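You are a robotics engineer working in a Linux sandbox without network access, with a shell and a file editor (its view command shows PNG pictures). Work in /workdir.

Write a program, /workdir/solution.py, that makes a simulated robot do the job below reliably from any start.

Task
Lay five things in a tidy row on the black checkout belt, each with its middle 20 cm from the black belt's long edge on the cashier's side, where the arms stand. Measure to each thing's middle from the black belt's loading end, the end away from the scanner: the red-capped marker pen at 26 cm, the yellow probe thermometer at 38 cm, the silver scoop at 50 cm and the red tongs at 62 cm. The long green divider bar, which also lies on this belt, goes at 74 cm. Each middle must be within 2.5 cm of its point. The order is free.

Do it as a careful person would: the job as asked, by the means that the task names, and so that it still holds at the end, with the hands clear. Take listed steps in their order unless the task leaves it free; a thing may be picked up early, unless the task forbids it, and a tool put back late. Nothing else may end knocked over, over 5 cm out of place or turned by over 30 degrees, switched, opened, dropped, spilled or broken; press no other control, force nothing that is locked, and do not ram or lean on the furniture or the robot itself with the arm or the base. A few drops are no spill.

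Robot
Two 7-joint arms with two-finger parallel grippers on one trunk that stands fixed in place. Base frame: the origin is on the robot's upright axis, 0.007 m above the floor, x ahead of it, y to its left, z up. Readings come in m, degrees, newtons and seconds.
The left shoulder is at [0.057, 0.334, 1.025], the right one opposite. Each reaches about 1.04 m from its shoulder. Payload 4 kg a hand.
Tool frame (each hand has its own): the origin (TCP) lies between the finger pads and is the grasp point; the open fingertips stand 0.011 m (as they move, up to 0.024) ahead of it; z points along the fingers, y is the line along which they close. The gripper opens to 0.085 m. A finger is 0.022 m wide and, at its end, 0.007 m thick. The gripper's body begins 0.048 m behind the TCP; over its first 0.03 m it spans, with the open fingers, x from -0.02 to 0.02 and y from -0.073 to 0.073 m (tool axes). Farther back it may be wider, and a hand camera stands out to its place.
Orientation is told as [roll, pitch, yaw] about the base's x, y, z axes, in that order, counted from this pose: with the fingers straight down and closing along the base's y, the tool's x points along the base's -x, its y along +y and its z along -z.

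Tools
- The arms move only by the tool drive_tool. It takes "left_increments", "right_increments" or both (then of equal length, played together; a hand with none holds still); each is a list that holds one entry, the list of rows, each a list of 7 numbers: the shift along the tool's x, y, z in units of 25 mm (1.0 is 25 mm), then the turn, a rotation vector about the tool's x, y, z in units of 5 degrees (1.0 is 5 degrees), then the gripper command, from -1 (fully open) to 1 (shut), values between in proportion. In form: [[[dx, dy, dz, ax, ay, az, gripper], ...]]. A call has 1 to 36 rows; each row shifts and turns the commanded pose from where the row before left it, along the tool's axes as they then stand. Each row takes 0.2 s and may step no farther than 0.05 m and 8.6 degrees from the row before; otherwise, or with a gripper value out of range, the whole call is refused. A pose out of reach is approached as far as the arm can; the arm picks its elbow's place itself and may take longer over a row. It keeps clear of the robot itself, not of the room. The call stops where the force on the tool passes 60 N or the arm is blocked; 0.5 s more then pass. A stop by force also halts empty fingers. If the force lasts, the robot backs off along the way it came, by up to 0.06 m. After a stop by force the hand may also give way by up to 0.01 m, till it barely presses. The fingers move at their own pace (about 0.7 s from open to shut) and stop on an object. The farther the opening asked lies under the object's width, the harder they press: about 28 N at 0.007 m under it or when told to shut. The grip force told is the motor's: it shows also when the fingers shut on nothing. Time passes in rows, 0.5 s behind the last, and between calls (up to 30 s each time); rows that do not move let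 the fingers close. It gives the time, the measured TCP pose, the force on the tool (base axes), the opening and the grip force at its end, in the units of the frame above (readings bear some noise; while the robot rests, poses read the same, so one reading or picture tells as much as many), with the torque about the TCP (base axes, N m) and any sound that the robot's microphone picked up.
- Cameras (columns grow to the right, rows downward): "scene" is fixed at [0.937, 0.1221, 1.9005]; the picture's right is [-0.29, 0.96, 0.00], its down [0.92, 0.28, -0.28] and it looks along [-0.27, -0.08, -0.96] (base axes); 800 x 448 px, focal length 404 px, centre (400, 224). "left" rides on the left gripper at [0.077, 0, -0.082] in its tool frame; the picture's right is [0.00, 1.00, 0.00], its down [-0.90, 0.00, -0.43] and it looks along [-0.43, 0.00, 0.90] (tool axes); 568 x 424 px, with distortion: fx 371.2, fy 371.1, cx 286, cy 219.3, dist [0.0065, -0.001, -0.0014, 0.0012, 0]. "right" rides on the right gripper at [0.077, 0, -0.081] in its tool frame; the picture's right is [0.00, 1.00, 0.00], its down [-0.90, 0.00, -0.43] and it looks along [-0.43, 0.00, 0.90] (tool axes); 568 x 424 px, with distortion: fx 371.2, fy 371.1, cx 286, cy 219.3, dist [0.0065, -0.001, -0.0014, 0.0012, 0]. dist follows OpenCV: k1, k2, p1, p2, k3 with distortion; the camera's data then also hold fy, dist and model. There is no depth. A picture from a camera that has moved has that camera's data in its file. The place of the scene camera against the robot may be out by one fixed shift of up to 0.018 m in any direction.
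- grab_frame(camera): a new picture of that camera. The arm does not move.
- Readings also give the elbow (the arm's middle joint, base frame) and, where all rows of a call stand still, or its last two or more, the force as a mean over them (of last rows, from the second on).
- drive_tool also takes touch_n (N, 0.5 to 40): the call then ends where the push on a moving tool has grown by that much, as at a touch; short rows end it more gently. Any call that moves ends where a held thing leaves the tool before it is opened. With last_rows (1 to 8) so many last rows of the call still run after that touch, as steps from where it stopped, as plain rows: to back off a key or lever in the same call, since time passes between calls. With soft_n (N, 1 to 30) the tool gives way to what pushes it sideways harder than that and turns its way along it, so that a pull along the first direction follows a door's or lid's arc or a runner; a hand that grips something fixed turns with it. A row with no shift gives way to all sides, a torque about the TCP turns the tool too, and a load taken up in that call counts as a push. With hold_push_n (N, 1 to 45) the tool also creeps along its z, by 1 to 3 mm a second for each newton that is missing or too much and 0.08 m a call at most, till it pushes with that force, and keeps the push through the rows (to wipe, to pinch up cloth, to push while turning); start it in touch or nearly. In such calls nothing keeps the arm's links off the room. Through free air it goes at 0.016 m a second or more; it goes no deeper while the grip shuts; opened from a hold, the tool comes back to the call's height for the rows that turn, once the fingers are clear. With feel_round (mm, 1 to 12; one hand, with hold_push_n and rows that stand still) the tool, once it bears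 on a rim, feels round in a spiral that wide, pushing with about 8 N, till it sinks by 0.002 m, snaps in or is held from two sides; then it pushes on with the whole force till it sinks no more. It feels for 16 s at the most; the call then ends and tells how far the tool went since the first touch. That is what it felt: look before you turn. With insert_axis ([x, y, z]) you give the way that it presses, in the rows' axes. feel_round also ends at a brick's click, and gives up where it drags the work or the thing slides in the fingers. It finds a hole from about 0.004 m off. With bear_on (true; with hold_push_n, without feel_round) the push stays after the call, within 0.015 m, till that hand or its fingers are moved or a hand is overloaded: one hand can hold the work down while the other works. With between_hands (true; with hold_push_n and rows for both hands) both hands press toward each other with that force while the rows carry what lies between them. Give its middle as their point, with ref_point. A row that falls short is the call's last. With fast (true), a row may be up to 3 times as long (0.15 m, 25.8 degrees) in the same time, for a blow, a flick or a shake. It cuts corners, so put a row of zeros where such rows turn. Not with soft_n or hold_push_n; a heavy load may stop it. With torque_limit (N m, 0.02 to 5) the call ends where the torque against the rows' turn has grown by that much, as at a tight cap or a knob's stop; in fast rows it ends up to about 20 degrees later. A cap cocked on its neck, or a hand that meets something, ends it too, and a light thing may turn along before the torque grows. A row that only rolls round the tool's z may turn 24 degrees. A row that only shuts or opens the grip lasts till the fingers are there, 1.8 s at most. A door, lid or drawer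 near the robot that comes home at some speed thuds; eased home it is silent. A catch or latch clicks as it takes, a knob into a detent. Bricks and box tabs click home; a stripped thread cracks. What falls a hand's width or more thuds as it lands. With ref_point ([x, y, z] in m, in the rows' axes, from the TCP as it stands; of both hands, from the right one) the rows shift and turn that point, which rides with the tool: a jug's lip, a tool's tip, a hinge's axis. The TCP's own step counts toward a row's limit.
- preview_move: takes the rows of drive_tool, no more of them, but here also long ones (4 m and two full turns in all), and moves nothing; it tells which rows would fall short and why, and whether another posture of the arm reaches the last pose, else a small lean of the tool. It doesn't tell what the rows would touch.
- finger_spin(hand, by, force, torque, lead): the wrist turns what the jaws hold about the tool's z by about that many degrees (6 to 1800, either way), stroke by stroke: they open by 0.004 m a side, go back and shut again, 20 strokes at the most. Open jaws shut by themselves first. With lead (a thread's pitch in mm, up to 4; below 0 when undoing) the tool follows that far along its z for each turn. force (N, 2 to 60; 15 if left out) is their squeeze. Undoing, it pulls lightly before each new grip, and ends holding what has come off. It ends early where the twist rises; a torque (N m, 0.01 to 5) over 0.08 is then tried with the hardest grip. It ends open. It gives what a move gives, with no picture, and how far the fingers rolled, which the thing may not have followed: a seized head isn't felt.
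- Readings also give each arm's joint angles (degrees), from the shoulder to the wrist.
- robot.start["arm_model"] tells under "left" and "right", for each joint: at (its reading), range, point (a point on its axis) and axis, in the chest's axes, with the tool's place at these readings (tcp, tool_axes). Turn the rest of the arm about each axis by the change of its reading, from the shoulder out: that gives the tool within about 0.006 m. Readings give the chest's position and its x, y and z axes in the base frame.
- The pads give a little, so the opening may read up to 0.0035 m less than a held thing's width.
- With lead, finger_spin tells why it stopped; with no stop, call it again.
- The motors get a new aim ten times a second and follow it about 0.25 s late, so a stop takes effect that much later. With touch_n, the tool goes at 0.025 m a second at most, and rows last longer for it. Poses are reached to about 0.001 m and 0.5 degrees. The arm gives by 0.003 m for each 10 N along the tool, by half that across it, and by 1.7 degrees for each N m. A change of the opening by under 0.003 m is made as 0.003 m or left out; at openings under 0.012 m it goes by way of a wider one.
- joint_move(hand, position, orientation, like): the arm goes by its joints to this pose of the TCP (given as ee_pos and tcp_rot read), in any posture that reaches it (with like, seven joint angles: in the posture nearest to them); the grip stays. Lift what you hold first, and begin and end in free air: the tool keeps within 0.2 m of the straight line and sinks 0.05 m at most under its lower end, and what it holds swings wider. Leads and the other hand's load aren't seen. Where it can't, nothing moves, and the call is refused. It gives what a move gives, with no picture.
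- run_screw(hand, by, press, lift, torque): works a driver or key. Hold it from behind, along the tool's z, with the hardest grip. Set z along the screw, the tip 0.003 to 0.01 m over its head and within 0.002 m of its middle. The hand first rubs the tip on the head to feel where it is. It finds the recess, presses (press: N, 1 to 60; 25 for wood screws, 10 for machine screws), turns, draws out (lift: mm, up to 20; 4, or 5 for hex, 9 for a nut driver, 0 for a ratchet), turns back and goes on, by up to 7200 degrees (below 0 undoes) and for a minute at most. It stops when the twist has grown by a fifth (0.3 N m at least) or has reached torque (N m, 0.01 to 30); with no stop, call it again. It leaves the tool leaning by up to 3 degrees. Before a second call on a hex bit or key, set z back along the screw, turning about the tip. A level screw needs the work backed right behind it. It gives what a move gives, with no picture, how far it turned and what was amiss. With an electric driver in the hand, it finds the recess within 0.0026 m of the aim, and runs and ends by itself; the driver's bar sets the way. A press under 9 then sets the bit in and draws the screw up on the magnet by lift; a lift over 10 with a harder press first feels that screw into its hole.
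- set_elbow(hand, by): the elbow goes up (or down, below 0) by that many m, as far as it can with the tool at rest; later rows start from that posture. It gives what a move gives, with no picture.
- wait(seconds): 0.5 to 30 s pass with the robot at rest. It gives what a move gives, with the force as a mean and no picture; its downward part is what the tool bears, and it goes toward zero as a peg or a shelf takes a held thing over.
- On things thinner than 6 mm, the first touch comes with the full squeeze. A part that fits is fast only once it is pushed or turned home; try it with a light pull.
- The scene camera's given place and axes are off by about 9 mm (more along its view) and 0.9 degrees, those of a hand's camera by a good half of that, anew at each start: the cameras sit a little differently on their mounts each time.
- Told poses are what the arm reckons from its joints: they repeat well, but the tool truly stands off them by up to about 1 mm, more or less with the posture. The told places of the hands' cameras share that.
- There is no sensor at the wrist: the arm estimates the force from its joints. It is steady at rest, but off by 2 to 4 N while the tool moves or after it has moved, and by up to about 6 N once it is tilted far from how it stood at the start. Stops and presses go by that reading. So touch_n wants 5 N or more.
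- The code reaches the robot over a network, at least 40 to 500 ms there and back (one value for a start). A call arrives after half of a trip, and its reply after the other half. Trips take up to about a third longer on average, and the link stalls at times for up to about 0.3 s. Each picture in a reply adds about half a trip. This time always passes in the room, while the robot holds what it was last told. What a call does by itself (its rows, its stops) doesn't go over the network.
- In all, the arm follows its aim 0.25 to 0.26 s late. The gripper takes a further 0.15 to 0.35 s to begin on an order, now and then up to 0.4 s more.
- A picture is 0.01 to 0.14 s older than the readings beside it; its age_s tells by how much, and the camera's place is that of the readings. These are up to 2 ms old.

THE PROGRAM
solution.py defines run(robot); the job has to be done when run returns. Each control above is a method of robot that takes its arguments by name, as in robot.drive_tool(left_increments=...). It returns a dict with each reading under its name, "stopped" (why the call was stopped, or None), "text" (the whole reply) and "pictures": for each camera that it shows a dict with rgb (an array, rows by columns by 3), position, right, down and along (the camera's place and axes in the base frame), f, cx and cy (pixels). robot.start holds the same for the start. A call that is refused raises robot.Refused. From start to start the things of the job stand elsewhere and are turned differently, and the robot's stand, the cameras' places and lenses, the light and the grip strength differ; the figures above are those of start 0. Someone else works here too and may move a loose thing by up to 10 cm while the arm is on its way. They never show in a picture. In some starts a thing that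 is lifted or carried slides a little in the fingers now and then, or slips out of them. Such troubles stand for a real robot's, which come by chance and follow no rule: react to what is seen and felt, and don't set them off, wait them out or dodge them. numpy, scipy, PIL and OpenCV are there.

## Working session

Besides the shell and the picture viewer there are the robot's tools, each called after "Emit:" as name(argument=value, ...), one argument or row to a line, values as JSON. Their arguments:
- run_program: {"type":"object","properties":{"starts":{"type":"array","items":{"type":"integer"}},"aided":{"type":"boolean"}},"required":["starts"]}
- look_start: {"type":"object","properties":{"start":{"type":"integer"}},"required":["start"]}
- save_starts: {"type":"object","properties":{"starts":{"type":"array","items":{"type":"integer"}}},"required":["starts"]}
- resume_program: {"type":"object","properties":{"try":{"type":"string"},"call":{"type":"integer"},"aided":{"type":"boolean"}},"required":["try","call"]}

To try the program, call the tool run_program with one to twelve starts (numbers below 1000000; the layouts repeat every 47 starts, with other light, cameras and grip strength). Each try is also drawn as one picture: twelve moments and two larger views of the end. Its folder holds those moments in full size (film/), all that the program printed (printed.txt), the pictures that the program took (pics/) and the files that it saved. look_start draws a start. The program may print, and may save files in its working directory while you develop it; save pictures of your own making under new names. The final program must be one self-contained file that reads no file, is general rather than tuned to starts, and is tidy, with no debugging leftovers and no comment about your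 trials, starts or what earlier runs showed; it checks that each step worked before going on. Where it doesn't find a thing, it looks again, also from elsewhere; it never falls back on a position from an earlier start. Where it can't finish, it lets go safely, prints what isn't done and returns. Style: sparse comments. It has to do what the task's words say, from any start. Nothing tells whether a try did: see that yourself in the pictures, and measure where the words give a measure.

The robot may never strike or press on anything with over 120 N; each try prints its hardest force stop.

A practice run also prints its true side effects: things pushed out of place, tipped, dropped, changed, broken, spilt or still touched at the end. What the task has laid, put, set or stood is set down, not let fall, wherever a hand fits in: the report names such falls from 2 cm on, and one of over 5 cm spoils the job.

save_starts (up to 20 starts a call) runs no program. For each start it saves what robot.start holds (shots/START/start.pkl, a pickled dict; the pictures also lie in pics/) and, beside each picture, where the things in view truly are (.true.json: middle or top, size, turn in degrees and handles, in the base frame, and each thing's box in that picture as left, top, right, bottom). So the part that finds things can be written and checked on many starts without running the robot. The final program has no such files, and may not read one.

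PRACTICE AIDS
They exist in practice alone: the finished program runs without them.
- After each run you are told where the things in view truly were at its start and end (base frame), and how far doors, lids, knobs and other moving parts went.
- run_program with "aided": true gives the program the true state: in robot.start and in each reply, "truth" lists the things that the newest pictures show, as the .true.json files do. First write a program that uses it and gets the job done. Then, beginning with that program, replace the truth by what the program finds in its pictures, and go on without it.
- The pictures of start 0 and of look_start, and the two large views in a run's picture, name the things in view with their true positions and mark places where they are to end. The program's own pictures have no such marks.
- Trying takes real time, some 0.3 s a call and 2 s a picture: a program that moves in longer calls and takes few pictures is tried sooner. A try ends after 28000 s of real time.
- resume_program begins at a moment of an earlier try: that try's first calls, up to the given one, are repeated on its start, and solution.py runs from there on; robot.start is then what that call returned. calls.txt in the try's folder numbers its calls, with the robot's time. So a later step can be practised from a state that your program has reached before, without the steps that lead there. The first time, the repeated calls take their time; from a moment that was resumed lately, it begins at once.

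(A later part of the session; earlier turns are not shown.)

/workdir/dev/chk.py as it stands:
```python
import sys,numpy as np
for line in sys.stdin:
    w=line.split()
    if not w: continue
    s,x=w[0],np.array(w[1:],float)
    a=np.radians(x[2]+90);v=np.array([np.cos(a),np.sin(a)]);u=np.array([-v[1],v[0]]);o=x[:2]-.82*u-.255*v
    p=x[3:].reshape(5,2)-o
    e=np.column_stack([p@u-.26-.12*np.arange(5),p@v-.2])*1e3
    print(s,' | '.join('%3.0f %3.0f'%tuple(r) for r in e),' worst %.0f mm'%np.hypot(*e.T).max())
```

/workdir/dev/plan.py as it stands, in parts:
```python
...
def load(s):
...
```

Emit:
run_program(
  starts=[4700,4701,4702,4703,4705,4706,4707,4708,4709,4710,4711,4716],
)

```text
start 4700: the program ran to its end; ended at 219 s after 102 calls; force stops 0; side effects: none; picture: runs/016_start4700/film.png
truly, at the start (base frame, m): marker pen middle [0.853, -0.094, 0.9], turned 2.0 degrees; lane six belt top [0.802, 0.292, 0.891], turned -88.0 degrees; probe thermometer middle [0.765, -0.01, 0.901], turned 2.0 degrees; flour scoop middle [0.78, 0.074, 0.912], turned 2.0 degrees; tongs middle [0.783, 0.266, 0.906], turned -178.0 degrees; divider bar middle [0.841, 0.363, 0.908], turned 2.0 degrees; thermometer key middle [0.678, -0.012, 0.915], slid to -0.0 (shut 0.0, open 0.004)
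truly, at the end (base frame, m): marker pen middle [0.763, -0.271, 0.9], turned 2.0 degrees; lane six belt top [0.802, 0.292, 0.891], turned -88.0 degrees; probe thermometer middle [0.76, -0.149, 0.901], turned 2.0 degrees; flour scoop middle [0.757, -0.029, 0.912], turned 3.0 degrees; tongs middle [0.749, 0.083, 0.906], turned -179.0 degrees; divider bar middle [0.747, 0.211, 0.908], turned 2.0 degrees
truly, parts that move: thermometer key slides from 0 (shut) to 4 (open) mm: -0 at the start, -0 to -0 on the way, -0 at the end
Done: marker pen 2 mm from its point.
Done: probe thermometer 1 mm from its point.
Done: scoop 1 mm from its point.
Done: tongs 5 mm from its point.
Done: divider bar 2 mm from its point.

start 4701: the program ran to its end; ended at 211 s after 100 calls; force stops 0; side effects: none; picture: runs/016_start4701/film.png
truly, at the start (base frame, m): marker pen middle [0.779, -0.034, 0.893], turned 1.0 degrees; lane six belt top [0.808, 0.312, 0.884], turned -89.0 degrees; probe thermometer middle [0.794, 0.064, 0.894], turned 1.0 degrees; flour scoop middle [0.872, 0.177, 0.904], turned 1.0 degrees; tongs middle [0.901, 0.275, 0.899], turned -179.0 degrees; divider bar middle [0.851, 0.418, 0.901], turned 1.0 degrees; thermometer key middle [0.707, 0.062, 0.907], slid to -0.0 (shut 0.0, open 0.004)
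truly, at the end (base frame, m): marker pen middle [0.768, -0.248, 0.893], turned 2.0 degrees; lane six belt top [0.808, 0.312, 0.884], turned -89.0 degrees; probe thermometer middle [0.764, -0.127, 0.894], turned 2.0 degrees; flour scoop middle [0.762, -0.007, 0.904], turned 2.0 degrees; tongs middle [0.755, 0.107, 0.899], turned -180.0 degrees; divider bar middle [0.76, 0.235, 0.901], turned 2.0 degrees
truly, parts that move: thermometer key slides from 0 (shut) to 4 (open) mm: -0 at the start, -0 to -0 on the way, -0 at the end
Done: marker pen 4 mm from its point.
Done: probe thermometer 4 mm from its point.
Done: scoop 6 mm from its point.
Done: tongs 6 mm from its point.
Done: divider bar 2 mm from its point.

start 4702: the program ran to its end; ended at 255 s after 126 calls; force stops 0; side effects: none; picture: runs/016_start4702/film.png
truly, at the start (base frame, m): marker pen middle [0.662, 0.174, 0.889], turned 5.0 degrees; lane six belt top [0.775, 0.391, 0.88], turned -85.0 degrees; probe thermometer middle [0.748, 0.324, 0.89], turned 5.0 degrees; flour scoop middle [0.777, 0.396, 0.901], turned 5.0 degrees; tongs middle [0.679, 0.472, 0.895], turned -175.0 degrees; divider bar middle [0.779, 0.595, 0.897], turned 5.0 degrees; thermometer key middle [0.662, 0.317, 0.904], slid to -0.0 (shut 0.0, open 0.004)
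truly, at the end (base frame, m): marker pen middle [0.768, -0.172, 0.89], turned 4.0 degrees; lane six belt top [0.775, 0.391, 0.88], turned -85.0 degrees; probe thermometer middle [0.758, -0.054, 0.89], turned 5.0 degrees; flour scoop middle [0.748, 0.064, 0.901], turned 6.0 degrees; tongs middle [0.734, 0.18, 0.895], turned -175.0 degrees; divider bar middle [0.729, 0.307, 0.897], turned 5.0 degrees
truly, parts that move: thermometer key slides from 0 (shut) to 4 (open) mm: -0 at the start, -0 to -0 on the way, -0 at the end
Trying again: the fingers did not close on the marker pen.
Trying again: the scoop slipped from the fingers.
Done: marker pen 5 mm from its point.
Done: probe thermometer 4 mm from its point.
Done: scoop 3 mm from its point.
Done: tongs 2 mm from its point.
Done: divider bar 1 mm from its point.

start 4703: the program ran to its end; ended at 263 s after 117 calls; force stops 0; side effects: none; picture: runs/016_start4703/film.png
truly, at the start (base frame, m): marker pen middle [0.913, -0.191, 0.898], turned -1.0 degrees; lane six belt top [0.795, 0.056, 0.889], turned -91.0 degrees; probe thermometer middle [0.77, -0.139, 0.899], turned -1.0 degrees; flour scoop middle [0.898, -0.039, 0.91], turned -1.0 degrees; tongs middle [0.858, 0.091, 0.904], turned 179.0 degrees; divider bar middle [0.874, 0.465, 0.906], turned -1.0 degrees; thermometer key middle [0.683, -0.138, 0.913], slid to -0.0 (shut 0.0, open 0.004)
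truly, at the end (base frame, m): marker pen middle [0.732, -0.504, 0.898], turned -1.0 degrees; lane six belt top [0.795, 0.056, 0.889], turned -91.0 degrees; probe thermometer middle [0.734, -0.384, 0.899], turned -1.0 degrees; flour scoop middle [0.738, -0.264, 0.91], turned -1.0 degrees; tongs middle [0.732, -0.153, 0.904], turned 177.0 degrees; divider bar middle [0.741, -0.026, 0.906], turned -1.0 degrees; thermometer key middle [0.647, -0.383, 0.913], slid to -0.0 (shut 0.0, open 0.004)
truly, parts that move: thermometer key slides from 0 (shut) to 4 (open) mm: -0 at the start, -0 to -0 on the way, -0 at the end
Trying again: the fingers were stopped on their way down to the marker pen.
Done: marker pen 2 mm from its point.
Done: probe thermometer 2 mm from its point.
Done: scoop 1 mm from its point.
Done: tongs 8 mm from its point.
Done: divider bar 4 mm from its point.

start 4705: the program ran to its end; ended at 246 s after 107 calls; force stops 0; side effects: none; picture: runs/016_start4705/film.png
truly, at the start (base frame, m): marker pen middle [0.669, -0.085, 0.892], turned 5.0 degrees; lane six belt top [0.817, 0.125, 0.883], turned -85.0 degrees; probe thermometer middle [0.941, -0.029, 0.893], turned 5.0 degrees; flour scoop middle [0.932, 0.121, 0.904], turned 5.0 degrees; tongs middle [0.784, 0.268, 0.898], turned -175.0 degrees; divider bar middle [0.755, 0.516, 0.9], turned 5.0 degrees
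truly, at the end (base frame, m): marker pen middle [0.816, -0.436, 0.892], turned 6.0 degrees; lane six belt top [0.817, 0.125, 0.883], turned -85.0 degrees; probe thermometer middle [0.805, -0.316, 0.893], turned 5.0 degrees; flour scoop middle [0.793, -0.196, 0.904], turned 6.0 degrees; tongs middle [0.778, -0.085, 0.898], turned -176.0 degrees; divider bar middle [0.769, 0.041, 0.9], turned 5.0 degrees; thermometer key middle [0.718, -0.324, 0.907], slid to -0.0 (shut 0.0, open 0.004)
truly, parts that move: thermometer key slides from 0 (shut) to 4 (open) mm: -0 at the start, -0 to -0 on the way, -0 at the end
Done: marker pen 5 mm from its point.
Done: probe thermometer 4 mm from its point.
Done: scoop 4 mm from its point.
Done: tongs 6 mm from its point.
Done: divider bar 4 mm from its point.

start 4706: the program ran to its end; ended at 252 s after 120 calls; force stops 0; side effects: none; picture: runs/016_start4706/film.png
truly, at the start (base frame, m): marker pen middle [0.794, -0.088, 0.897], turned 6.0 degrees; lane six belt top [0.815, 0.045, 0.888], turned -84.0 degrees; probe thermometer middle [0.919, -0.008, 0.898], turned 6.0 degrees; flour scoop middle [0.755, 0.076, 0.908], turned 6.0 degrees; tongs middle [0.704, 0.272, 0.903], turned -174.0 degrees; divider bar middle [0.811, 0.454, 0.905], turned 6.0 degrees
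truly, at the end (base frame, m): marker pen middle [0.823, -0.52, 0.897], turned 7.0 degrees; lane six belt top [0.815, 0.045, 0.888], turned -84.0 degrees; probe thermometer middle [0.809, -0.4, 0.898], turned 7.0 degrees; flour scoop middle [0.795, -0.279, 0.908], turned 7.0 degrees; tongs middle [0.781, -0.169, 0.903], turned -175.0 degrees; divider bar middle [0.771, -0.042, 0.905], turned 6.0 degrees; thermometer key middle [0.723, -0.41, 0.912], slid to -0.0 (shut 0.0, open 0.004)
truly, parts that move: thermometer key slides from 0 (shut) to 4 (open) mm: -0 at the start, -0 to -0 on the way, -0 at the end
Trying again: the divider bar slipped from the fingers.
Done: marker pen 5 mm from its point.
Done: probe thermometer 4 mm from its point.
Done: scoop 2 mm from its point.
Done: tongs 7 mm from its point.
Done: divider bar 5 mm from its point.

start 4707: the program ran to its end; ended at 249 s after 112 calls; force stops 0; side effects: none; picture: runs/016_start4707/film.png
truly, at the start (base frame, m): marker pen middle [0.655, -0.093, 0.885], turned -5.0 degrees; lane six belt top [0.85, 0.256, 0.876], turned -95.0 degrees; probe thermometer middle [0.684, 0.026, 0.886], turned -5.0 degrees; flour scoop middle [0.804, 0.136, 0.897], turned -5.0 degrees; tongs middle [0.761, 0.223, 0.891], turned 175.0 degrees; divider bar middle [0.893, 0.342, 0.893], turned -5.0 degrees; thermometer key middle [0.597, 0.034, 0.9], slid to -0.0 (shut 0.0, open 0.004)
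truly, at the end (base frame, m): marker pen middle [0.744, -0.295, 0.885], turned -5.0 degrees; lane six belt top [0.85, 0.256, 0.876], turned -95.0 degrees; probe thermometer middle [0.753, -0.175, 0.886], turned -5.0 degrees; flour scoop middle [0.768, -0.055, 0.897], turned -4.0 degrees; tongs middle [0.772, 0.057, 0.891], turned 175.0 degrees; divider bar middle [0.79, 0.183, 0.893], turned -5.0 degrees
truly, parts that move: thermometer key slides from 0 (shut) to 4 (open) mm: -0 at the start, -0 to -0 on the way, -0 at the end
Done: marker pen 3 mm from its point.
Done: probe thermometer 2 mm from its point.
Done: scoop 4 mm from its point.
Done: tongs 1 mm from its point.
Done: divider bar 1 mm from its point.

start 4708: the program ran to its end; ended at 265 s after 116 calls; force stops 0; side effects: none; picture: runs/016_start4708/film.png
truly, at the start (base frame, m): marker pen middle [0.858, -0.126, 0.89], turned 1.0 degrees; lane six belt top [0.833, 0.265, 0.881], turned -89.0 degrees; probe thermometer middle [0.821, -0.026, 0.891], turned 1.0 degrees; flour scoop middle [0.887, 0.155, 0.902], turned 1.0 degrees; tongs middle [0.75, 0.316, 0.896], turned -179.0 degrees; divider bar middle [0.778, 0.543, 0.898], turned 1.0 degrees
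truly, at the end (base frame, m): marker pen middle [0.782, -0.295, 0.891], turned 0.0 degrees; lane six belt top [0.833, 0.265, 0.881], turned -89.0 degrees; probe thermometer middle [0.782, -0.175, 0.891], turned 1.0 degrees; flour scoop middle [0.781, -0.056, 0.902], turned 0.0 degrees; tongs middle [0.777, 0.058, 0.896], turned -179.0 degrees; divider bar middle [0.78, 0.185, 0.898], turned 1.0 degrees
truly, parts that move: thermometer key slides from 0 (shut) to 4 (open) mm: -0 at the start, -0 to -0 on the way, -0 at the end
Trying again: the fingers did not close on the marker pen.
Done: marker pen 1 mm from its point.
Done: probe thermometer 1 mm from its point.
Done: scoop 1 mm from its point.
Done: tongs 1 mm from its point.
Done: divider bar 2 mm from its point.

start 4709: the program ran to its end; ended at 240 s after 106 calls; force stops 0; side effects: none; picture: runs/016_start4709/film.png
truly, at the start (base frame, m): marker pen middle [0.881, -0.138, 0.9], turned -5.0 degrees; lane six belt top [0.861, 0.166, 0.891], turned -95.0 degrees; probe thermometer middle [0.923, -0.04, 0.901], turned -5.0 degrees; flour scoop middle [0.709, 0.071, 0.912], turned -5.0 degrees; tongs middle [0.772, 0.255, 0.906], turned 175.0 degrees; divider bar middle [0.945, 0.338, 0.908], turned -5.0 degrees
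truly, at the end (base frame, m): marker pen middle [0.757, -0.389, 0.9], turned -5.0 degrees; lane six belt top [0.861, 0.166, 0.891], turned -95.0 degrees; probe thermometer middle [0.768, -0.268, 0.901], turned -5.0 degrees; flour scoop middle [0.78, -0.149, 0.912], turned -5.0 degrees; tongs middle [0.785, -0.034, 0.906], turned 175.0 degrees; divider bar middle [0.801, 0.091, 0.908], turned -5.0 degrees; thermometer key middle [0.681, -0.26, 0.915], slid to -0.0 (shut 0.0, open 0.004)
truly, parts that move: thermometer key slides from 0 (shut) to 4 (open) mm: -0 at the start, -0 to -0 on the way, -0 at the end
Done: marker pen 2 mm from its point.
Done: probe thermometer 2 mm from its point.
Done: scoop 1 mm from its point.
Done: tongs 5 mm from its point.
Done: divider bar 4 mm from its point.

start 4710: the program ran to its end; ended at 210 s after 110 calls; force stops 0; side effects: none; picture: runs/016_start4710/film.png
truly, at the start (base frame, m): marker pen middle [0.784, -0.173, 0.896], turned 2.0 degrees; lane six belt top [0.801, 0.212, 0.887], turned -88.0 degrees; probe thermometer middle [0.747, -0.016, 0.897], turned 2.0 degrees; flour scoop middle [0.776, 0.105, 0.907], turned 2.0 degrees; tongs middle [0.715, 0.196, 0.902], turned -178.0 degrees; divider bar middle [0.812, 0.38, 0.904], turned 2.0 degrees; thermometer key middle [0.66, -0.018, 0.911], slid to -0.0 (shut 0.0, open 0.004)
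truly, at the end (base frame, m): marker pen middle [0.763, -0.348, 0.895], turned 1.0 degrees; lane six belt top [0.801, 0.212, 0.887], turned -88.0 degrees; probe thermometer middle [0.759, -0.228, 0.897], turned 2.0 degrees; flour scoop middle [0.756, -0.109, 0.907], turned 2.0 degrees; tongs middle [0.749, 0.003, 0.902], turned -180.0 degrees; divider bar middle [0.747, 0.131, 0.904], turned 2.0 degrees; thermometer key middle [0.672, -0.231, 0.911], slid to -0.0 (shut 0.0, open 0.004)
truly, parts that move: thermometer key slides from 0 (shut) to 4 (open) mm: -0 at the start, -0 to -0 on the way, -0 at the end
Done: marker pen 3 mm from its point.
Done: probe thermometer 3 mm from its point.
Done: scoop 4 mm from its point.
Done: tongs 3 mm from its point.
Done: divider bar 2 mm from its point.

start 4711: the program ran to its end; ended at 242 s after 118 calls; force stops 0; side effects: none; picture: runs/016_start4711/film.png
truly, at the start (base frame, m): marker pen middle [0.854, -0.113, 0.898], turned -2.0 degrees; lane six belt top [0.823, 0.272, 0.889], turned -92.0 degrees; probe thermometer middle [0.712, -0.003, 0.899], turned -2.0 degrees; flour scoop middle [0.844, 0.159, 0.909], turned -2.0 degrees; tongs middle [0.841, 0.251, 0.904], turned 178.0 degrees; divider bar middle [0.848, 0.61, 0.906], turned -2.0 degrees; thermometer key middle [0.626, 0.0, 0.913], slid to -0.0 (shut 0.0, open 0.004)
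truly, at the end (base frame, m): marker pen middle [0.744, -0.286, 0.898], turned -3.0 degrees; lane six belt top [0.823, 0.272, 0.889], turned -92.0 degrees; probe thermometer middle [0.749, -0.166, 0.899], turned -3.0 degrees; flour scoop middle [0.755, -0.046, 0.909], turned -2.0 degrees; tongs middle [0.756, 0.07, 0.904], turned 177.0 degrees; divider bar middle [0.765, 0.196, 0.906], turned -2.0 degrees; thermometer key middle [0.662, -0.162, 0.913], slid to -0.0 (shut 0.0, open 0.004)
truly, parts that move: thermometer key slides from 0 (shut) to 4 (open) mm: -0 at the start, -0 to -0 on the way, -0 at the end
Trying again: the scoop slipped from the fingers.
Done: marker pen 2 mm from its point.
Done: probe thermometer 1 mm from its point.
Done: scoop 1 mm from its point.
Done: tongs 5 mm from its point.
Done: divider bar 2 mm from its point.

start 4716: the program ran to its end; ended at 206 s after 100 calls; force stops 0; side effects: none; picture: runs/016_start4716/film.png
truly, at the start (base frame, m): marker pen middle [0.85, -0.139, 0.901], turned 4.0 degrees; lane six belt top [0.783, 0.355, 0.892], turned -86.0 degrees; probe thermometer middle [0.736, 0.01, 0.902], turned 4.0 degrees; flour scoop middle [0.84, 0.102, 0.913], turned 4.0 degrees; tongs middle [0.785, 0.313, 0.907], turned -176.0 degrees; divider bar middle [0.727, 0.484, 0.909], turned 4.0 degrees; thermometer key middle [0.649, 0.004, 0.916], slid to -0.0 (shut 0.0, open 0.004)
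truly, at the end (base frame, m): marker pen middle [0.765, -0.206, 0.901], turned 4.0 degrees; lane six belt top [0.783, 0.355, 0.892], turned -86.0 degrees; probe thermometer middle [0.758, -0.084, 0.902], turned 4.0 degrees; flour scoop middle [0.752, 0.033, 0.913], turned 4.0 degrees; tongs middle [0.739, 0.146, 0.907], turned -176.0 degrees; divider bar middle [0.734, 0.273, 0.909], turned 3.0 degrees
truly, parts that move: thermometer key slides from 0 (shut) to 4 (open) mm: -0 at the start, -0 to -0 on the way, -0 at the end
Done: marker pen 6 mm from its point.
Done: probe thermometer 6 mm from its point.
Done: scoop 5 mm from its point.
Done: tongs 7 mm from its point.
Done: divider bar 1 mm from its point.
```

```bash
cd /workdir && python3 dev/chk.py <<'E'
4700 .802 .292 -88 .763 -.271 .76 -.149 .757 -.029 .749 .083 .747 .211
4701 .808 .312 -89 .768 -.248 .764 -.127 .762 -.007 .755 .107 .76 .235
4702 .775 .391 -85 .768 -.172 .758 -.054 .748 .064 .734 .18 .729 .307
4703 .795 .056 -91 .732 -.504 .734 -.384 .738 -.264 .732 -.153 .741 -.026
4705 .817 .125 -85 .816 -.436 .805 -.316 .793 -.196 .778 -.085 .769 .041
4706 .815 .045 -84 .823 -.52 .809 -.4 .795 -.279 .781 -.169 .771 -.042
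4707 .85 .256 -95 .744 -.295 .753 -.175 .768 -.055 .772 .057 .79 .183
4708 .833 .265 -89 .782 -.295 .782 -.175 .781 -.056 .777 .058 .78 .185
4709 .861 .166 -95 .757 -.389 .768 -.268 .78 -.149 .785 -.034 .801 .091
4710 .801 .212 -88 .763 -.348 .759 -.228 .756 -.109 .749 .003 .747 .131
4711 .823 .272 -92 .744 -.286 .749 -.166 .755 -.046 .756 .07 .765 .196
4716 .783 .355 -86 .765 -.206 .758 -.084 .752 .033 .739 .146 .734 .273
E
for s in 4702 4703 4708; do echo == $s; sed -n 18,42p runs/016_start$s/calls.txt | cut -c1-200; ls runs/016_start$s/pics | grep png | head -16 | tr '\n' ' '; done
```

```text
4700  -1  -4 |   1  -2 |   1  -1 |  -7  -5 |   1  -3  worst 9 mm
4701   1   5 |   2   3 |   2   3 |  -4  -2 |   4   6  worst 7 mm
4702  -0  -1 |  -2  -1 |  -3  -0 |  -7  -4 |   0   2  worst 8 mm
4703  -1   2 |  -1   2 |  -1   4 | -10  -4 |  -3   2  worst 11 mm
4705   1   5 |   2   5 |   2   3 |  -6  -2 |   1  -0  worst 6 mm
4706  -3   4 |  -2   3 |  -0   1 |  -9  -1 |  -2   2  worst 9 mm
4707   2  -3 |   2  -4 |   3   0 |  -5  -5 |   2   2  worst 7 mm
4708   1  -6 |   1  -4 |  -0  -3 |  -6  -5 |   1   1  worst 8 mm
4709  -2  -0 |  -0   0 |  -1   2 |  -6  -3 |   0   2  worst 7 mm
4710   2  -3 |   2  -2 |   1  -1 |  -7  -4 |   1  -2  worst 8 mm
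4711  -0  -4 |  -0  -4 |  -0  -2 |  -4  -5 |   2  -0  worst 6 mm
4716   2  -2 |   4  -1 |   1   2 |  -5  -3 |   2   0  worst 6 mm
== 4702
18 45.2 s drive_tool
19 52.4 s drive_tool
20 53.8 s drive_tool
21 55.3 s drive_tool
22 56.7 s drive_tool
23 58.9 s drive_tool
24 64.4 s drive_tool
25 68.8 s drive_tool
26 68.9 s grab_frame
27 71.0 s drive_tool
28 71.1 s grab_frame
29 73.1 s drive_tool
30 75.9 s drive_tool
31 77.5 s drive_tool
32 78.9 s drive_tool
33 80.7 s drive_tool
34 82.6 s drive_tool
35 82.7 s grab_frame
36 87.5 s drive_tool
37 91.0 s drive_tool
38 91.1 s grab_frame
39 94.7 s drive_tool
40 94.8 s grab_frame
41 96.3 s drive_tool
42 99.1 s drive_tool
000_left.png 000_right.png 000_scene.png 005_scene.png 007_left.png 011_right.png 013_right.png 016_right.png 020_left.png 022_left.png 035_right.png 038_right.png 047_right.png 051_left.png 053_left.png 067_left.png == 4703
18 41.3 s grab_frame
19 45.4 s drive_tool
20 48.4 s drive_tool
21 48.7 s grab_frame
22 53.4 s drive_tool
23 60.3 s drive_tool
24 61.9 s drive_tool
25 63.7 s drive_tool
26 65.3 s drive_tool
27 67.7 s drive_tool
28 71.9 s drive_tool
29 75.7 s drive_tool
30 76.0 s grab_frame
31 78.4 s drive_tool
32 78.7 s grab_frame
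33 81.0 s drive_tool
34 84.2 s drive_tool
35 86.0 s drive_tool
36 88.0 s drive_tool
37 88.3 s grab_frame
38 90.9 s drive_tool
39 91.2 s grab_frame
40 93.9 s drive_tool
41 94.2 s grab_frame
42 96.5 s drive_tool
000_left.png 000_right.png 000_scene.png 005_scene.png 007_left.png 011_right.png 014_right.png 016_right.png 019_right.png 021_right.png 024_right.png 028_left.png 041_right.png 043_right.png 050_right.png 052_right.png == 4708
18 50.5 s drive_tool
19 51.0 s grab_frame
20 55.2 s drive_tool
21 58.3 s drive_tool
22 65.6 s drive_tool
23 67.3 s drive_tool
24 69.2 s drive_tool
25 70.9 s drive_tool
26 73.4 s drive_tool
27 77.7 s drive_tool
28 78.1 s grab_frame
29 80.5 s drive_tool
30 80.9 s grab_frame
31 83.3 s drive_tool
32 86.4 s drive_tool
33 88.3 s drive_tool
34 90.1 s drive_tool
35 92.2 s drive_tool
36 94.4 s drive_tool
37 94.8 s grab_frame
38 97.3 s drive_tool
39 97.8 s grab_frame
40 100.6 s drive_tool
41 101.0 s grab_frame
42 103.0 s drive_tool
000_left.png 000_right.png 000_scene.png 005_scene.png 007_left.png 011_right.png 014_right.png 016_right.png 019_right.png 023_left.png 025_left.png 039_right.png 041_right.png 050_right.png 053_right.png 055_right.png 
```

```bash
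cd /workdir && for s in 4702 4703 4708; do echo == $s; grep grab runs/016_start$s/calls.txt | awk '{printf $1" "}'; echo; ls runs/016_start$s/pics | grep png | tr '\n' ' '; echo; done; cat runs/016_start4702/pics/035_right.json; head -5 runs/016_start4702/calls.txt; grep -h "marker" runs/0*/printed.txt | grep -v Done | sort | uniq -c; grep -h Trying runs/0*/printed.txt | sort | uniq -c
```

```text
== 4702
3 5 8 10 12 15 17 26 28 35 38 40 50 52 54 64 66 68 77 79 81 91 93 95 105 107 109 120 122 125 
000_left.png 000_right.png 000_scene.png 005_scene.png 007_left.png 011_right.png 013_right.png 016_right.png 020_left.png 022_left.png 035_right.png 038_right.png 047_right.png 051_left.png 053_left.png 067_left.png 069_left.png 072_left.png 084_left.png 087_left.png 089_left.png 100_left.png 102_left.png 104_left.png 116_left.png 118_left.png 120_left.png 132_left.png 134_left.png 137_left.png 149_left.png 151_left.png 155_right.png 
== 4703
3 5 8 10 12 14 16 18 21 30 32 37 39 41 51 53 55 65 67 69 79 82 84 95 97 99 111 114 116 
000_left.png 000_right.png 000_scene.png 005_scene.png 007_left.png 011_right.png 014_right.png 016_right.png 019_right.png 021_right.png 024_right.png 028_left.png 041_right.png 043_right.png 050_right.png 052_right.png 055_right.png 068_right.png 071_right.png 073_right.png 086_right.png 088_right.png 090_right.png 103_right.png 106_left.png 109_left.png 122_left.png 124_left.png 127_left.png 141_left.png 144_right.png 146_right.png 
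== 4708
3 5 8 10 12 14 17 19 28 30 37 39 41 51 53 55 65 68 70 80 82 84 94 96 98 110 112 115 
000_left.png 000_right.png 000_scene.png 005_scene.png 007_left.png 011_right.png 014_right.png 016_right.png 019_right.png 023_left.png 025_left.png 039_right.png 041_right.png 050_right.png 053_right.png 055_right.png 068_right.png 071_right.png 073_right.png 085_right.png 089_left.png 092_left.png 104_left.png 106_left.png 109_left.png 121_left.png 123_left.png 125_left.png 140_left.png 142_left.png 145_right.png 
{"position": [0.6068, 0.1716, 1.1434], "right": [0.084, -0.9965, -0.0026], "down": [-0.9935, -0.0835, -0.0774], "along": [0.0769, 0.0091, -0.997], "f": 371.2, "cx": 286.0, "cy": 219.3, "fy": 371.1, "dist": [0.0065, -0.001, -0.0014, 0.0012, 0], "model": "radial", "age_s": 0.05}1 7.0 s joint_move
2 13.8 s joint_move
3 13.9 s grab_frame
4 15.9 s drive_tool
5 16.0 s grab_frame
      1     before marker pen [0.853, -0.094, 0.887] 2.0 0 None [0.878, 0.896]
      1     carried marker pen [0.764, -0.268, 0.92] 2.0 2 None [0.91, 0.929]
      1     closed marker pen [0.853, -0.093, 0.887] 2.0 2 None [0.878, 0.897]
      1     down marker pen [0.763, -0.268, 0.887] 2.0 2 None [0.878, 0.897]
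      1     left marker pen [0.763, -0.268, 0.887] 2.0 0 None [0.878, 0.896]
      1     lifted marker pen [0.852, -0.093, 0.923] 2.0 2 None [0.913, 0.932]
      1     open marker pen [0.763, -0.268, 0.887] 2.0 0 None [0.878, 0.896]
      4 Trying again: the fingers did not close on the marker pen.
      1 Trying again: the fingers were stopped on their way down to the marker pen.
      4 Trying again: the marker pen slipped from the fingers.
      1 {'stopped': None, 'text': 'right hand would fall short: row 1 (row 1: joint 4 at its end (1 is at the shoulder); short by 0.336 m and 0.0 degrees; no clear posture reaches the last pose from here)', 'right hand would fall short': 'row 1 (row 1: joint 4 at its end (1 is at the shoulder); short by 0.336 m and 0.0 degrees; no clear posture reaches the last pose from here)', 'truth': [{'name': 'marker pen', 'centre': [0.853, -0.094, 0.887], 'size': [0.135, 0.02, 0.018], 'yaw': 2.0, 'tilt': 0, 'foot_top_z': [0.878, 0.896]}, {'name': 'lane six belt', 'top': [0.802, 0.292, 0.878], 'size': [1.4, 0.44], 'yaw': -88.0}, {'name': 'probe thermometer', 'centre': [0.765, -0.01, 0.888], 'size': [0.21, 0.038, 0.02], 'yaw': 2.0, 'tilt': 0, 'foot_top_z': [0.878, 0.898]}, {'name': 'flour scoop', 'centre': [0.78, 0.074, 0.899], 'size': [0.219, 0.075, 0.041], 'yaw': 2.0, 'tilt': 0, 'foot_top_z': [0.878, 0.919], 'handles': [[0.845, 0.077, 0.903]]}, {'name': 'tongs', 'centre': [0.783, 0.266, 0.893], 'size': [0.269, 0.045, 0.03], 'yaw': -178.0, 'tilt': 0, 'foot_top_z': [0.878, 0.908], 'handles': [[0.815, 0.282, 0.893]]}, {'name': 'divider bar', 'centre': [0.841, 0.363, 0.895], 'size': [0.36, 0.034, 0.034], 'yaw': 2.0, 'tilt': 0, 'foot_top_z': [0.878, 0.912]}, {'name': 'thermometer key', 'centre': [0.678, -0.012, 0.902], 'handles': [[0.678, -0.012, 0.906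]], 'moves': 'slides', 'axis': [0.0, 0.0, -1.0], 'now': -0.0, 'shut_open': [0.0, 0.004]}, {'name': 'gum pack', 'centre': [0.949, -0.475, 0.921], 'size': [0.06, 0.022, 0.085], 'yaw': -88.0, 'tilt': 0, 'foot_top_z': [0.878, 0.963]}], 'pictures': {}}
     10 Trying again: the divider bar slipped from the fingers.
      4 Trying again: the fingers did not close on the marker pen.
      1 Trying again: the fingers were stopped on their way down to the marker pen.
      4 Trying again: the marker pen slipped from the fingers.
      3 Trying again: the probe thermometer slipped from the fingers.
      9 Trying again: the scoop slipped from the fingers.
      6 Trying again: the tongs slipped from the fingers.
      8 Trying again: things have moved since the plan for the probe thermometer was made.
```

```bash
cd /workdir && python3 - <<'E'
import cv2,numpy as np,json
rows=[]
for s,fs in {4702:['035_right','038_right','047_right'],4703:['041_right','043_right','050_right'],4708:['039_right','041_right','050_right']}.items():
    r=[]
    for f in fs:
        im=cv2.imread(f'runs/016_start{s}/pics/{f}.png');j=json.load(open(f'runs/016_start{s}/pics/{f}.json'))
        cv2.putText(im,f'{s} {f} {j["position"]}',(5,20),0,.55,(0,255,255),2);r.append(im)
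    rows.append(np.hstack(r))
cv2.imwrite('dev/o.png',cv2.resize(np.vstack(rows),None,fx=.8,fy=.8,interpolation=cv2.INTER_AREA))
E
grep -l "did not close" runs/0*/printed.txt
```

```text
runs/010_start110/printed.txt
runs/012_start169/printed.txt
runs/016_start4702/printed.txt
runs/016_start4708/printed.txt
```

View /workdir/dev/o.png

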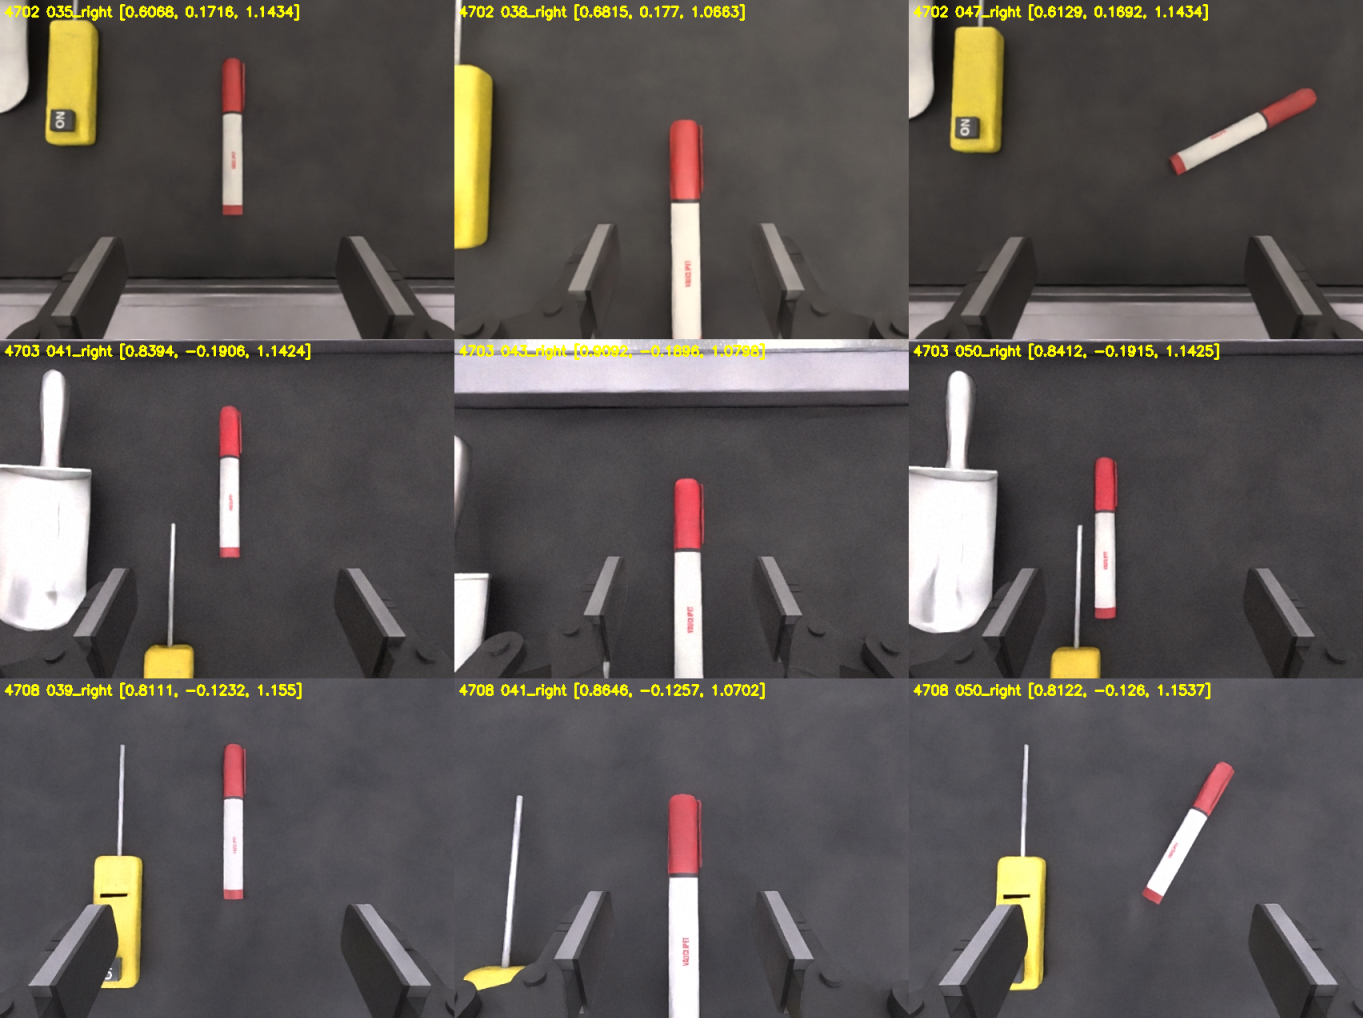

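Emit:
run_program(
  starts=[9417,9418,9421,9422,9423,9424,9425,9426,9427,9428,9429,9430],
)

```text
start 9417: the program ran to its end; ended at 231 s after 102 calls; force stops 0; side effects: none; picture: runs/017_start9417/film.png
truly, at the start (base frame, m): marker pen middle [0.81, -0.141, 0.887], turned 2.0 degrees; lane six belt top [0.829, 0.32, 0.878], turned -88.0 degrees; probe thermometer middle [0.916, -0.094, 0.888], turned 2.0 degrees; flour scoop middle [0.812, 0.105, 0.899], turned 2.0 degrees; tongs middle [0.912, 0.229, 0.893], turned -178.0 degrees; divider bar middle [0.861, 0.541, 0.895], turned 2.0 degrees
truly, at the end (base frame, m): marker pen middle [0.794, -0.241, 0.887], turned 3.0 degrees; lane six belt top [0.829, 0.32, 0.878], turned -88.0 degrees; probe thermometer middle [0.79, -0.119, 0.888], turned 2.0 degrees; flour scoop middle [0.787, -0.001, 0.899], turned 3.0 degrees; tongs middle [0.779, 0.112, 0.893], turned -179.0 degrees; divider bar middle [0.777, 0.239, 0.895], turned 2.0 degrees
truly, parts that move: thermometer key slides from 0 (shut) to 4 (open) mm: -0 at the start, -0 to -0 on the way, -0 at the end
Done: marker pen 4 mm from its point.
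Done: probe thermometer 4 mm from its point.
Done: scoop 3 mm from its point.
Done: tongs 3 mm from its point.
Done: divider bar 1 mm from its point.

start 9418: the program ran to its end; ended at 208 s after 108 calls; force stops 0; side effects: none; picture: runs/017_start9418/film.png
truly, at the start (base frame, m): marker pen middle [0.947, -0.257, 0.897], turned 2.0 degrees; lane six belt top [0.814, 0.203, 0.888], turned -88.0 degrees; probe thermometer middle [0.924, -0.052, 0.898], turned 2.0 degrees; flour scoop middle [0.829, 0.065, 0.909], turned 2.0 degrees; tongs middle [0.802, 0.151, 0.903], turned -178.0 degrees; divider bar middle [0.784, 0.31, 0.905], turned 2.0 degrees
truly, at the end (base frame, m): marker pen middle [0.775, -0.36, 0.897], turned 2.0 degrees; lane six belt top [0.814, 0.203, 0.888], turned -88.0 degrees; probe thermometer middle [0.772, -0.239, 0.898], turned 2.0 degrees; flour scoop middle [0.77, -0.119, 0.909], turned 2.0 degrees; tongs middle [0.763, -0.007, 0.903], turned -179.0 degrees; divider bar middle [0.762, 0.12, 0.905], turned 2.0 degrees; thermometer key middle [0.685, -0.242, 0.912], slid to -0.0 (shut 0.0, open 0.004)
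truly, parts that move: thermometer key slides from 0 (shut) to 4 (open) mm: -0 at the start, -0 to -0 on the way, -0 at the end
Done: marker pen 1 mm from its point.
Done: probe thermometer 0 mm from its point.
Done: scoop 3 mm from its point.
Done: tongs 1 mm from its point.
Done: divider bar 1 mm from its point.

start 9421: the program ran to its end; ended at 236 s after 104 calls; force stops 0; side effects: none; picture: runs/017_start9421/film.png
truly, at the start (base frame, m): marker pen middle [0.683, 0.088, 0.903], turned -5.0 degrees; lane six belt top [0.828, 0.245, 0.894], turned -95.0 degrees; probe thermometer middle [0.87, 0.197, 0.904], turned -5.0 degrees; flour scoop middle [0.869, 0.282, 0.914], turned -5.0 degrees; tongs middle [0.779, 0.428, 0.909], turned 175.0 degrees; divider bar middle [0.805, 0.56, 0.911], turned -5.0 degrees
truly, at the end (base frame, m): marker pen middle [0.719, -0.309, 0.903], turned -5.0 degrees; lane six belt top [0.828, 0.245, 0.894], turned -95.0 degrees; probe thermometer middle [0.732, -0.188, 0.904], turned -6.0 degrees; flour scoop middle [0.743, -0.069, 0.914], turned -5.0 degrees; tongs middle [0.749, 0.044, 0.909], turned 174.0 degrees; divider bar middle [0.765, 0.171, 0.911], turned -5.0 degrees; thermometer key middle [0.645, -0.18, 0.918], slid to -0.0 (shut 0.0, open 0.004)
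truly, parts that move: thermometer key slides from 0 (shut) to 4 (open) mm: -0 at the start, -0 to -0 on the way, -0 at the end
Done: marker pen 3 mm from its point.
Done: probe thermometer 3 mm from its point.
Done: scoop 3 mm from its point.
Done: tongs 6 mm from its point.
Done: divider bar 4 mm from its point.

start 9422: the program ran to its end; ended at 236 s after 110 calls; force stops 0; side effects: none; picture: runs/017_start9422/film.png
truly, at the start (base frame, m): marker pen middle [0.681, -0.064, 0.901], turned -2.0 degrees; lane six belt top [0.839, 0.241, 0.892], turned -92.0 degrees; probe thermometer middle [0.784, 0.131, 0.902], turned -2.0 degrees; flour scoop middle [0.822, 0.224, 0.912], turned -2.0 degrees; tongs middle [0.834, 0.336, 0.907], turned 178.0 degrees; divider bar middle [0.8, 0.513, 0.909], turned -2.0 degrees; thermometer key middle [0.697, 0.135, 0.916], slid to -0.0 (shut 0.0, open 0.004)
truly, at the end (base frame, m): marker pen middle [0.76, -0.317, 0.901], turned -2.0 degrees; lane six belt top [0.839, 0.241, 0.892], turned -92.0 degrees; probe thermometer middle [0.765, -0.195, 0.902], turned -2.0 degrees; flour scoop middle [0.772, -0.076, 0.912], turned -2.0 degrees; tongs middle [0.773, 0.038, 0.907], turned 177.0 degrees; divider bar middle [0.782, 0.163, 0.909], turned -3.0 degrees; thermometer key middle [0.678, -0.192, 0.916], slid to -0.0 (shut 0.0, open 0.004)
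truly, parts that move: thermometer key slides from 0 (shut) to 4 (open) mm: -0 at the start, -0 to -0 on the way, -0 at the end
Done: marker pen 3 mm from its point.
Done: probe thermometer 3 mm from its point.
Done: scoop 5 mm from its point.
Done: tongs 4 mm from its point.
Done: divider bar 1 mm from its point.

start 9423: the program ran to its end; ended at 238 s after 126 calls; force stops 0; side effects: none; picture: runs/017_start9423/film.png
truly, at the start (base frame, m): marker pen middle [0.718, -0.128, 0.904], turned 4.0 degrees; lane six belt top [0.769, 0.324, 0.895], turned -86.0 degrees; probe thermometer middle [0.737, 0.017, 0.905], turned 4.0 degrees; flour scoop middle [0.868, 0.148, 0.915], turned 4.0 degrees; tongs middle [0.698, 0.294, 0.91], turned -176.0 degrees; divider bar middle [0.713, 0.626, 0.912], turned 4.0 degrees; thermometer key middle [0.65, 0.01, 0.919], slid to -0.0 (shut 0.0, open 0.004)
truly, at the end (base frame, m): marker pen middle [0.756, -0.238, 0.904], turned 5.0 degrees; lane six belt top [0.769, 0.324, 0.895], turned -86.0 degrees; probe thermometer middle [0.748, -0.117, 0.905], turned 4.0 degrees; flour scoop middle [0.739, 0.001, 0.915], turned 5.0 degrees; tongs middle [0.725, 0.115, 0.91], turned 180.0 degrees; divider bar middle [0.72, 0.241, 0.912], turned 5.0 degrees
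truly, parts that move: thermometer key slides from 0 (shut) to 4 (open) mm: -0 at the start, -0 to -0 on the way, -0 at the end
Trying again: the divider bar slipped from the fingers.
Done: marker pen 3 mm from its point.
Done: probe thermometer 2 mm from its point.
Done: scoop 2 mm from its point.
Done: tongs 4 mm from its point.
Done: divider bar 1 mm from its point.

start 9424: the program ran to its end; ended at 229 s after 105 calls; force stops 0; side effects: none; picture: runs/017_start9424/film.png
truly, at the start (base frame, m): marker pen middle [0.966, -0.093, 0.887], turned 5.0 degrees; lane six belt top [0.817, 0.111, 0.878], turned -85.0 degrees; probe thermometer middle [0.824, -0.036, 0.888], turned 5.0 degrees; flour scoop middle [0.752, 0.063, 0.898], turned 5.0 degrees; tongs middle [0.839, 0.235, 0.893], turned -175.0 degrees; divider bar middle [0.86, 0.485, 0.895], turned 5.0 degrees; thermometer key middle [0.737, -0.042, 0.901], slid to -0.0 (shut 0.0, open 0.004)
truly, at the end (base frame, m): marker pen middle [0.805, -0.453, 0.887], turned 5.0 degrees; lane six belt top [0.817, 0.111, 0.878], turned -85.0 degrees; probe thermometer middle [0.797, -0.332, 0.888], turned 4.0 degrees; flour scoop middle [0.79, -0.213, 0.898], turned 5.0 degrees; tongs middle [0.775, -0.102, 0.893], turned -176.0 degrees; divider bar middle [0.769, 0.027, 0.895], turned 4.0 degrees; thermometer key middle [0.71, -0.339, 0.902], slid to -0.0 (shut 0.0, open 0.004)
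truly, parts that move: thermometer key slides from 0 (shut) to 4 (open) mm: -0 at the start, -0 to -0 on the way, -0 at the end
Done: marker pen 1 mm from its point.
Done: probe thermometer 1 mm from its point.
Done: scoop 3 mm from its point.
Done: tongs 5 mm from its point.
Done: divider bar 1 mm from its point.

start 9425: the program ran to its end; ended at 227 s after 106 calls; force stops 0; side effects: none; picture: runs/017_start9425/film.png
truly, at the start (base frame, m): marker pen middle [0.954, -0.282, 0.904], turned -6.0 degrees; lane six belt top [0.861, 0.15, 0.895], turned -96.0 degrees; probe thermometer middle [0.939, -0.089, 0.905], turned -6.0 degrees; flour scoop middle [0.836, 0.001, 0.916], turned -6.0 degrees; tongs middle [0.898, 0.069, 0.91], turned 174.0 degrees; divider bar middle [0.931, 0.381, 0.912], turned -6.0 degrees
truly, at the end (base frame, m): marker pen middle [0.746, -0.401, 0.904], turned -6.0 degrees; lane six belt top [0.861, 0.15, 0.895], turned -96.0 degrees; probe thermometer middle [0.762, -0.281, 0.905], turned -6.0 degrees; flour scoop middle [0.773, -0.162, 0.916], turned -5.0 degrees; tongs middle [0.78, -0.049, 0.91], turned 173.0 degrees; divider bar middle [0.799, 0.077, 0.912], turned -6.0 degrees; thermometer key middle [0.675, -0.273, 0.919], slid to -0.0 (shut 0.0, open 0.004)
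truly, parts that move: thermometer key slides from 0 (shut) to 4 (open) mm: -0 at the start, -0 to -0 on the way, -0 at the end
Done: marker pen 4 mm from its point.
Done: probe thermometer 2 mm from its point.
Done: scoop 3 mm from its point.
Done: tongs 5 mm from its point.
Done: divider bar 0 mm from its point.

start 9426: the program ran to its end; ended at 213 s after 102 calls; force stops 0; side effects: none; picture: runs/017_start9426/film.png
truly, at the start (base frame, m): marker pen middle [0.791, -0.181, 0.9], turned -3.0 degrees; lane six belt top [0.828, 0.22, 0.891], turned -93.0 degrees; probe thermometer middle [0.845, -0.136, 0.901], turned -3.0 degrees; flour scoop middle [0.77, -0.009, 0.911], turned -3.0 degrees; tongs middle [0.908, 0.141, 0.906], turned 177.0 degrees; divider bar middle [0.886, 0.397, 0.908], turned -3.0 degrees
truly, at the end (base frame, m): marker pen middle [0.739, -0.34, 0.899], turned -3.0 degrees; lane six belt top [0.828, 0.22, 0.891], turned -93.0 degrees; probe thermometer middle [0.747, -0.216, 0.901], turned -3.0 degrees; flour scoop middle [0.753, -0.097, 0.911], turned -3.0 degrees; tongs middle [0.758, 0.016, 0.906], turned 177.0 degrees; divider bar middle [0.77, 0.142, 0.908], turned -3.0 degrees; thermometer key middle [0.66, -0.211, 0.915], slid to -0.0 (shut 0.0, open 0.004)
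truly, parts that move: thermometer key slides from 0 (shut) to 4 (open) mm: -0 at the start, -0 to -0 on the way, -0 at the end
Done: marker pen 4 mm from its point.
Done: probe thermometer 2 mm from its point.
Done: scoop 2 mm from its point.
Done: tongs 2 mm from its point.
Done: divider bar 2 mm from its point.

start 9427: the program ran to its end; ended at 213 s after 104 calls; force stops 0; side effects: none; picture: runs/017_start9427/film.png
truly, at the start (base frame, m): marker pen middle [0.772, -0.163, 0.901], turned 4.0 degrees; lane six belt top [0.807, 0.267, 0.892], turned -86.0 degrees; probe thermometer middle [0.816, -0.094, 0.902], turned 4.0 degrees; flour scoop middle [0.954, 0.038, 0.913], turned 4.0 degrees; tongs middle [0.844, 0.21, 0.907], turned -176.0 degrees; divider bar middle [0.796, 0.278, 0.909], turned 4.0 degrees
truly, at the end (base frame, m): marker pen middle [0.788, -0.295, 0.901], turned 3.0 degrees; lane six belt top [0.807, 0.267, 0.892], turned -86.0 degrees; probe thermometer middle [0.781, -0.175, 0.902], turned 3.0 degrees; flour scoop middle [0.772, -0.055, 0.913], turned 3.0 degrees; tongs middle [0.759, 0.061, 0.907], turned 177.0 degrees; divider bar middle [0.755, 0.184, 0.909], turned 4.0 degrees; thermometer key middle [0.694, -0.18, 0.916], slid to -0.0 (shut 0.0, open 0.004)
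truly, parts that move: thermometer key slides from 0 (shut) to 4 (open) mm: -0 at the start, -0 to -0 on the way, -0 at the end
Done: marker pen 4 mm from its point.
Done: probe thermometer 3 mm from its point.
Done: scoop 3 mm from its point.
Done: tongs 8 mm from its point.
Done: divider bar 2 mm from its point.

start 9428: the program ran to its end; ended at 218 s after 103 calls; force stops 0; side effects: none; picture: runs/017_start9428/film.png
truly, at the start (base frame, m): marker pen middle [0.877, -0.116, 0.89], turned -5.0 degrees; lane six belt top [0.84, 0.231, 0.881], turned -95.0 degrees; probe thermometer middle [0.889, 0.015, 0.891], turned -5.0 degrees; flour scoop middle [0.866, 0.146, 0.901], turned -5.0 degrees; tongs middle [0.78, 0.245, 0.896], turned 175.0 degrees; divider bar middle [0.79, 0.435, 0.898], turned -5.0 degrees; thermometer key middle [0.802, 0.022, 0.904], slid to -0.0 (shut 0.0, open 0.004)
truly, at the end (base frame, m): marker pen middle [0.733, -0.324, 0.89], turned -4.0 degrees; lane six belt top [0.84, 0.231, 0.881], turned -95.0 degrees; probe thermometer middle [0.745, -0.204, 0.891], turned -5.0 degrees; flour scoop middle [0.757, -0.085, 0.901], turned -4.0 degrees; tongs middle [0.761, 0.028, 0.896], turned 173.0 degrees; divider bar middle [0.777, 0.155, 0.898], turned -5.0 degrees; thermometer key middle [0.658, -0.196, 0.905], slid to -0.0 (shut 0.0, open 0.004)
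truly, parts that move: thermometer key slides from 0 (shut) to 4 (open) mm: -0 at the start, -0 to -0 on the way, -0 at the end
Done: marker pen 1 mm from its point.
Done: probe thermometer 3 mm from its point.
Done: scoop 1 mm from its point.
Done: tongs 6 mm from its point.
Done: divider bar 1 mm from its point.

start 9429: the program ran to its end; ended at 243 s after 125 calls; force stops 0; side effects: none; picture: runs/017_start9429/film.png
truly, at the start (base frame, m): marker pen middle [0.731, 0.071, 0.887], turned 5.0 degrees; lane six belt top [0.789, 0.242, 0.878], turned -85.0 degrees; probe thermometer middle [0.888, 0.128, 0.888], turned 5.0 degrees; flour scoop middle [0.809, 0.216, 0.898], turned 5.0 degrees; tongs middle [0.677, 0.328, 0.893], turned -175.0 degrees; divider bar middle [0.696, 0.459, 0.895], turned 5.0 degrees
truly, at the end (base frame, m): marker pen middle [0.784, -0.319, 0.887], turned 5.0 degrees; lane six belt top [0.789, 0.242, 0.878], turned -85.0 degrees; probe thermometer middle [0.77, -0.199, 0.888], turned 5.0 degrees; flour scoop middle [0.76, -0.078, 0.898], turned 5.0 degrees; tongs middle [0.748, 0.035, 0.893], turned -177.0 degrees; divider bar middle [0.739, 0.161, 0.895], turned 5.0 degrees; thermometer key middle [0.684, -0.207, 0.902], slid to -0.0 (shut 0.0, open 0.004)
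truly, parts that move: thermometer key slides from 0 (shut) to 4 (open) mm: -0 at the start, -0 to -0 on the way, -0 at the end
Trying again: the divider bar slipped from the fingers.
Done: marker pen 6 mm from its point.
Done: probe thermometer 5 mm from its point.
Done: scoop 7 mm from its point.
Done: tongs 6 mm from its point.
Done: divider bar 1 mm from its point.

start 9430: the program ran to its end; ended at 279 s after 128 calls; force stops 0; side effects: none; picture: runs/017_start9430/film.png
truly, at the start (base frame, m): marker pen middle [0.742, -0.118, 0.886], turned -4.0 degrees; lane six belt top [0.827, 0.206, 0.877], turned -94.0 degrees; probe thermometer middle [0.681, 0.063, 0.887], turned -4.0 degrees; flour scoop middle [0.784, 0.131, 0.897], turned -4.0 degrees; tongs middle [0.737, 0.294, 0.892], turned 176.0 degrees; divider bar middle [0.908, 0.465, 0.894], turned -4.0 degrees; thermometer key middle [0.594, 0.07, 0.9], slid to -0.0 (shut 0.0, open 0.004)
truly, at the end (base frame, m): marker pen middle [0.731, -0.352, 0.886], turned -4.0 degrees; lane six belt top [0.827, 0.206, 0.877], turned -94.0 degrees; probe thermometer middle [0.74, -0.231, 0.887], turned -4.0 degrees; flour scoop middle [0.749, -0.113, 0.898], turned -4.0 degrees; tongs middle [0.753, 0.002, 0.892], turned 174.0 degrees; divider bar middle [0.768, 0.129, 0.894], turned -4.0 degrees; thermometer key middle [0.653, -0.225, 0.901], slid to -0.0 (shut 0.0, open 0.004)
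truly, parts that move: thermometer key slides from 0 (shut) to 4 (open) mm: -0 at the start, -0 to -0 on the way, -0 at the end
Trying again: the scoop slipped from the fingers.
Trying again: the scoop slipped from the fingers.
Done: marker pen 3 mm from its point.
Done: probe thermometer 2 mm from its point.
Done: scoop 1 mm from its point.
Done: tongs 1 mm from its point.
Done: divider bar 2 mm from its point.
```

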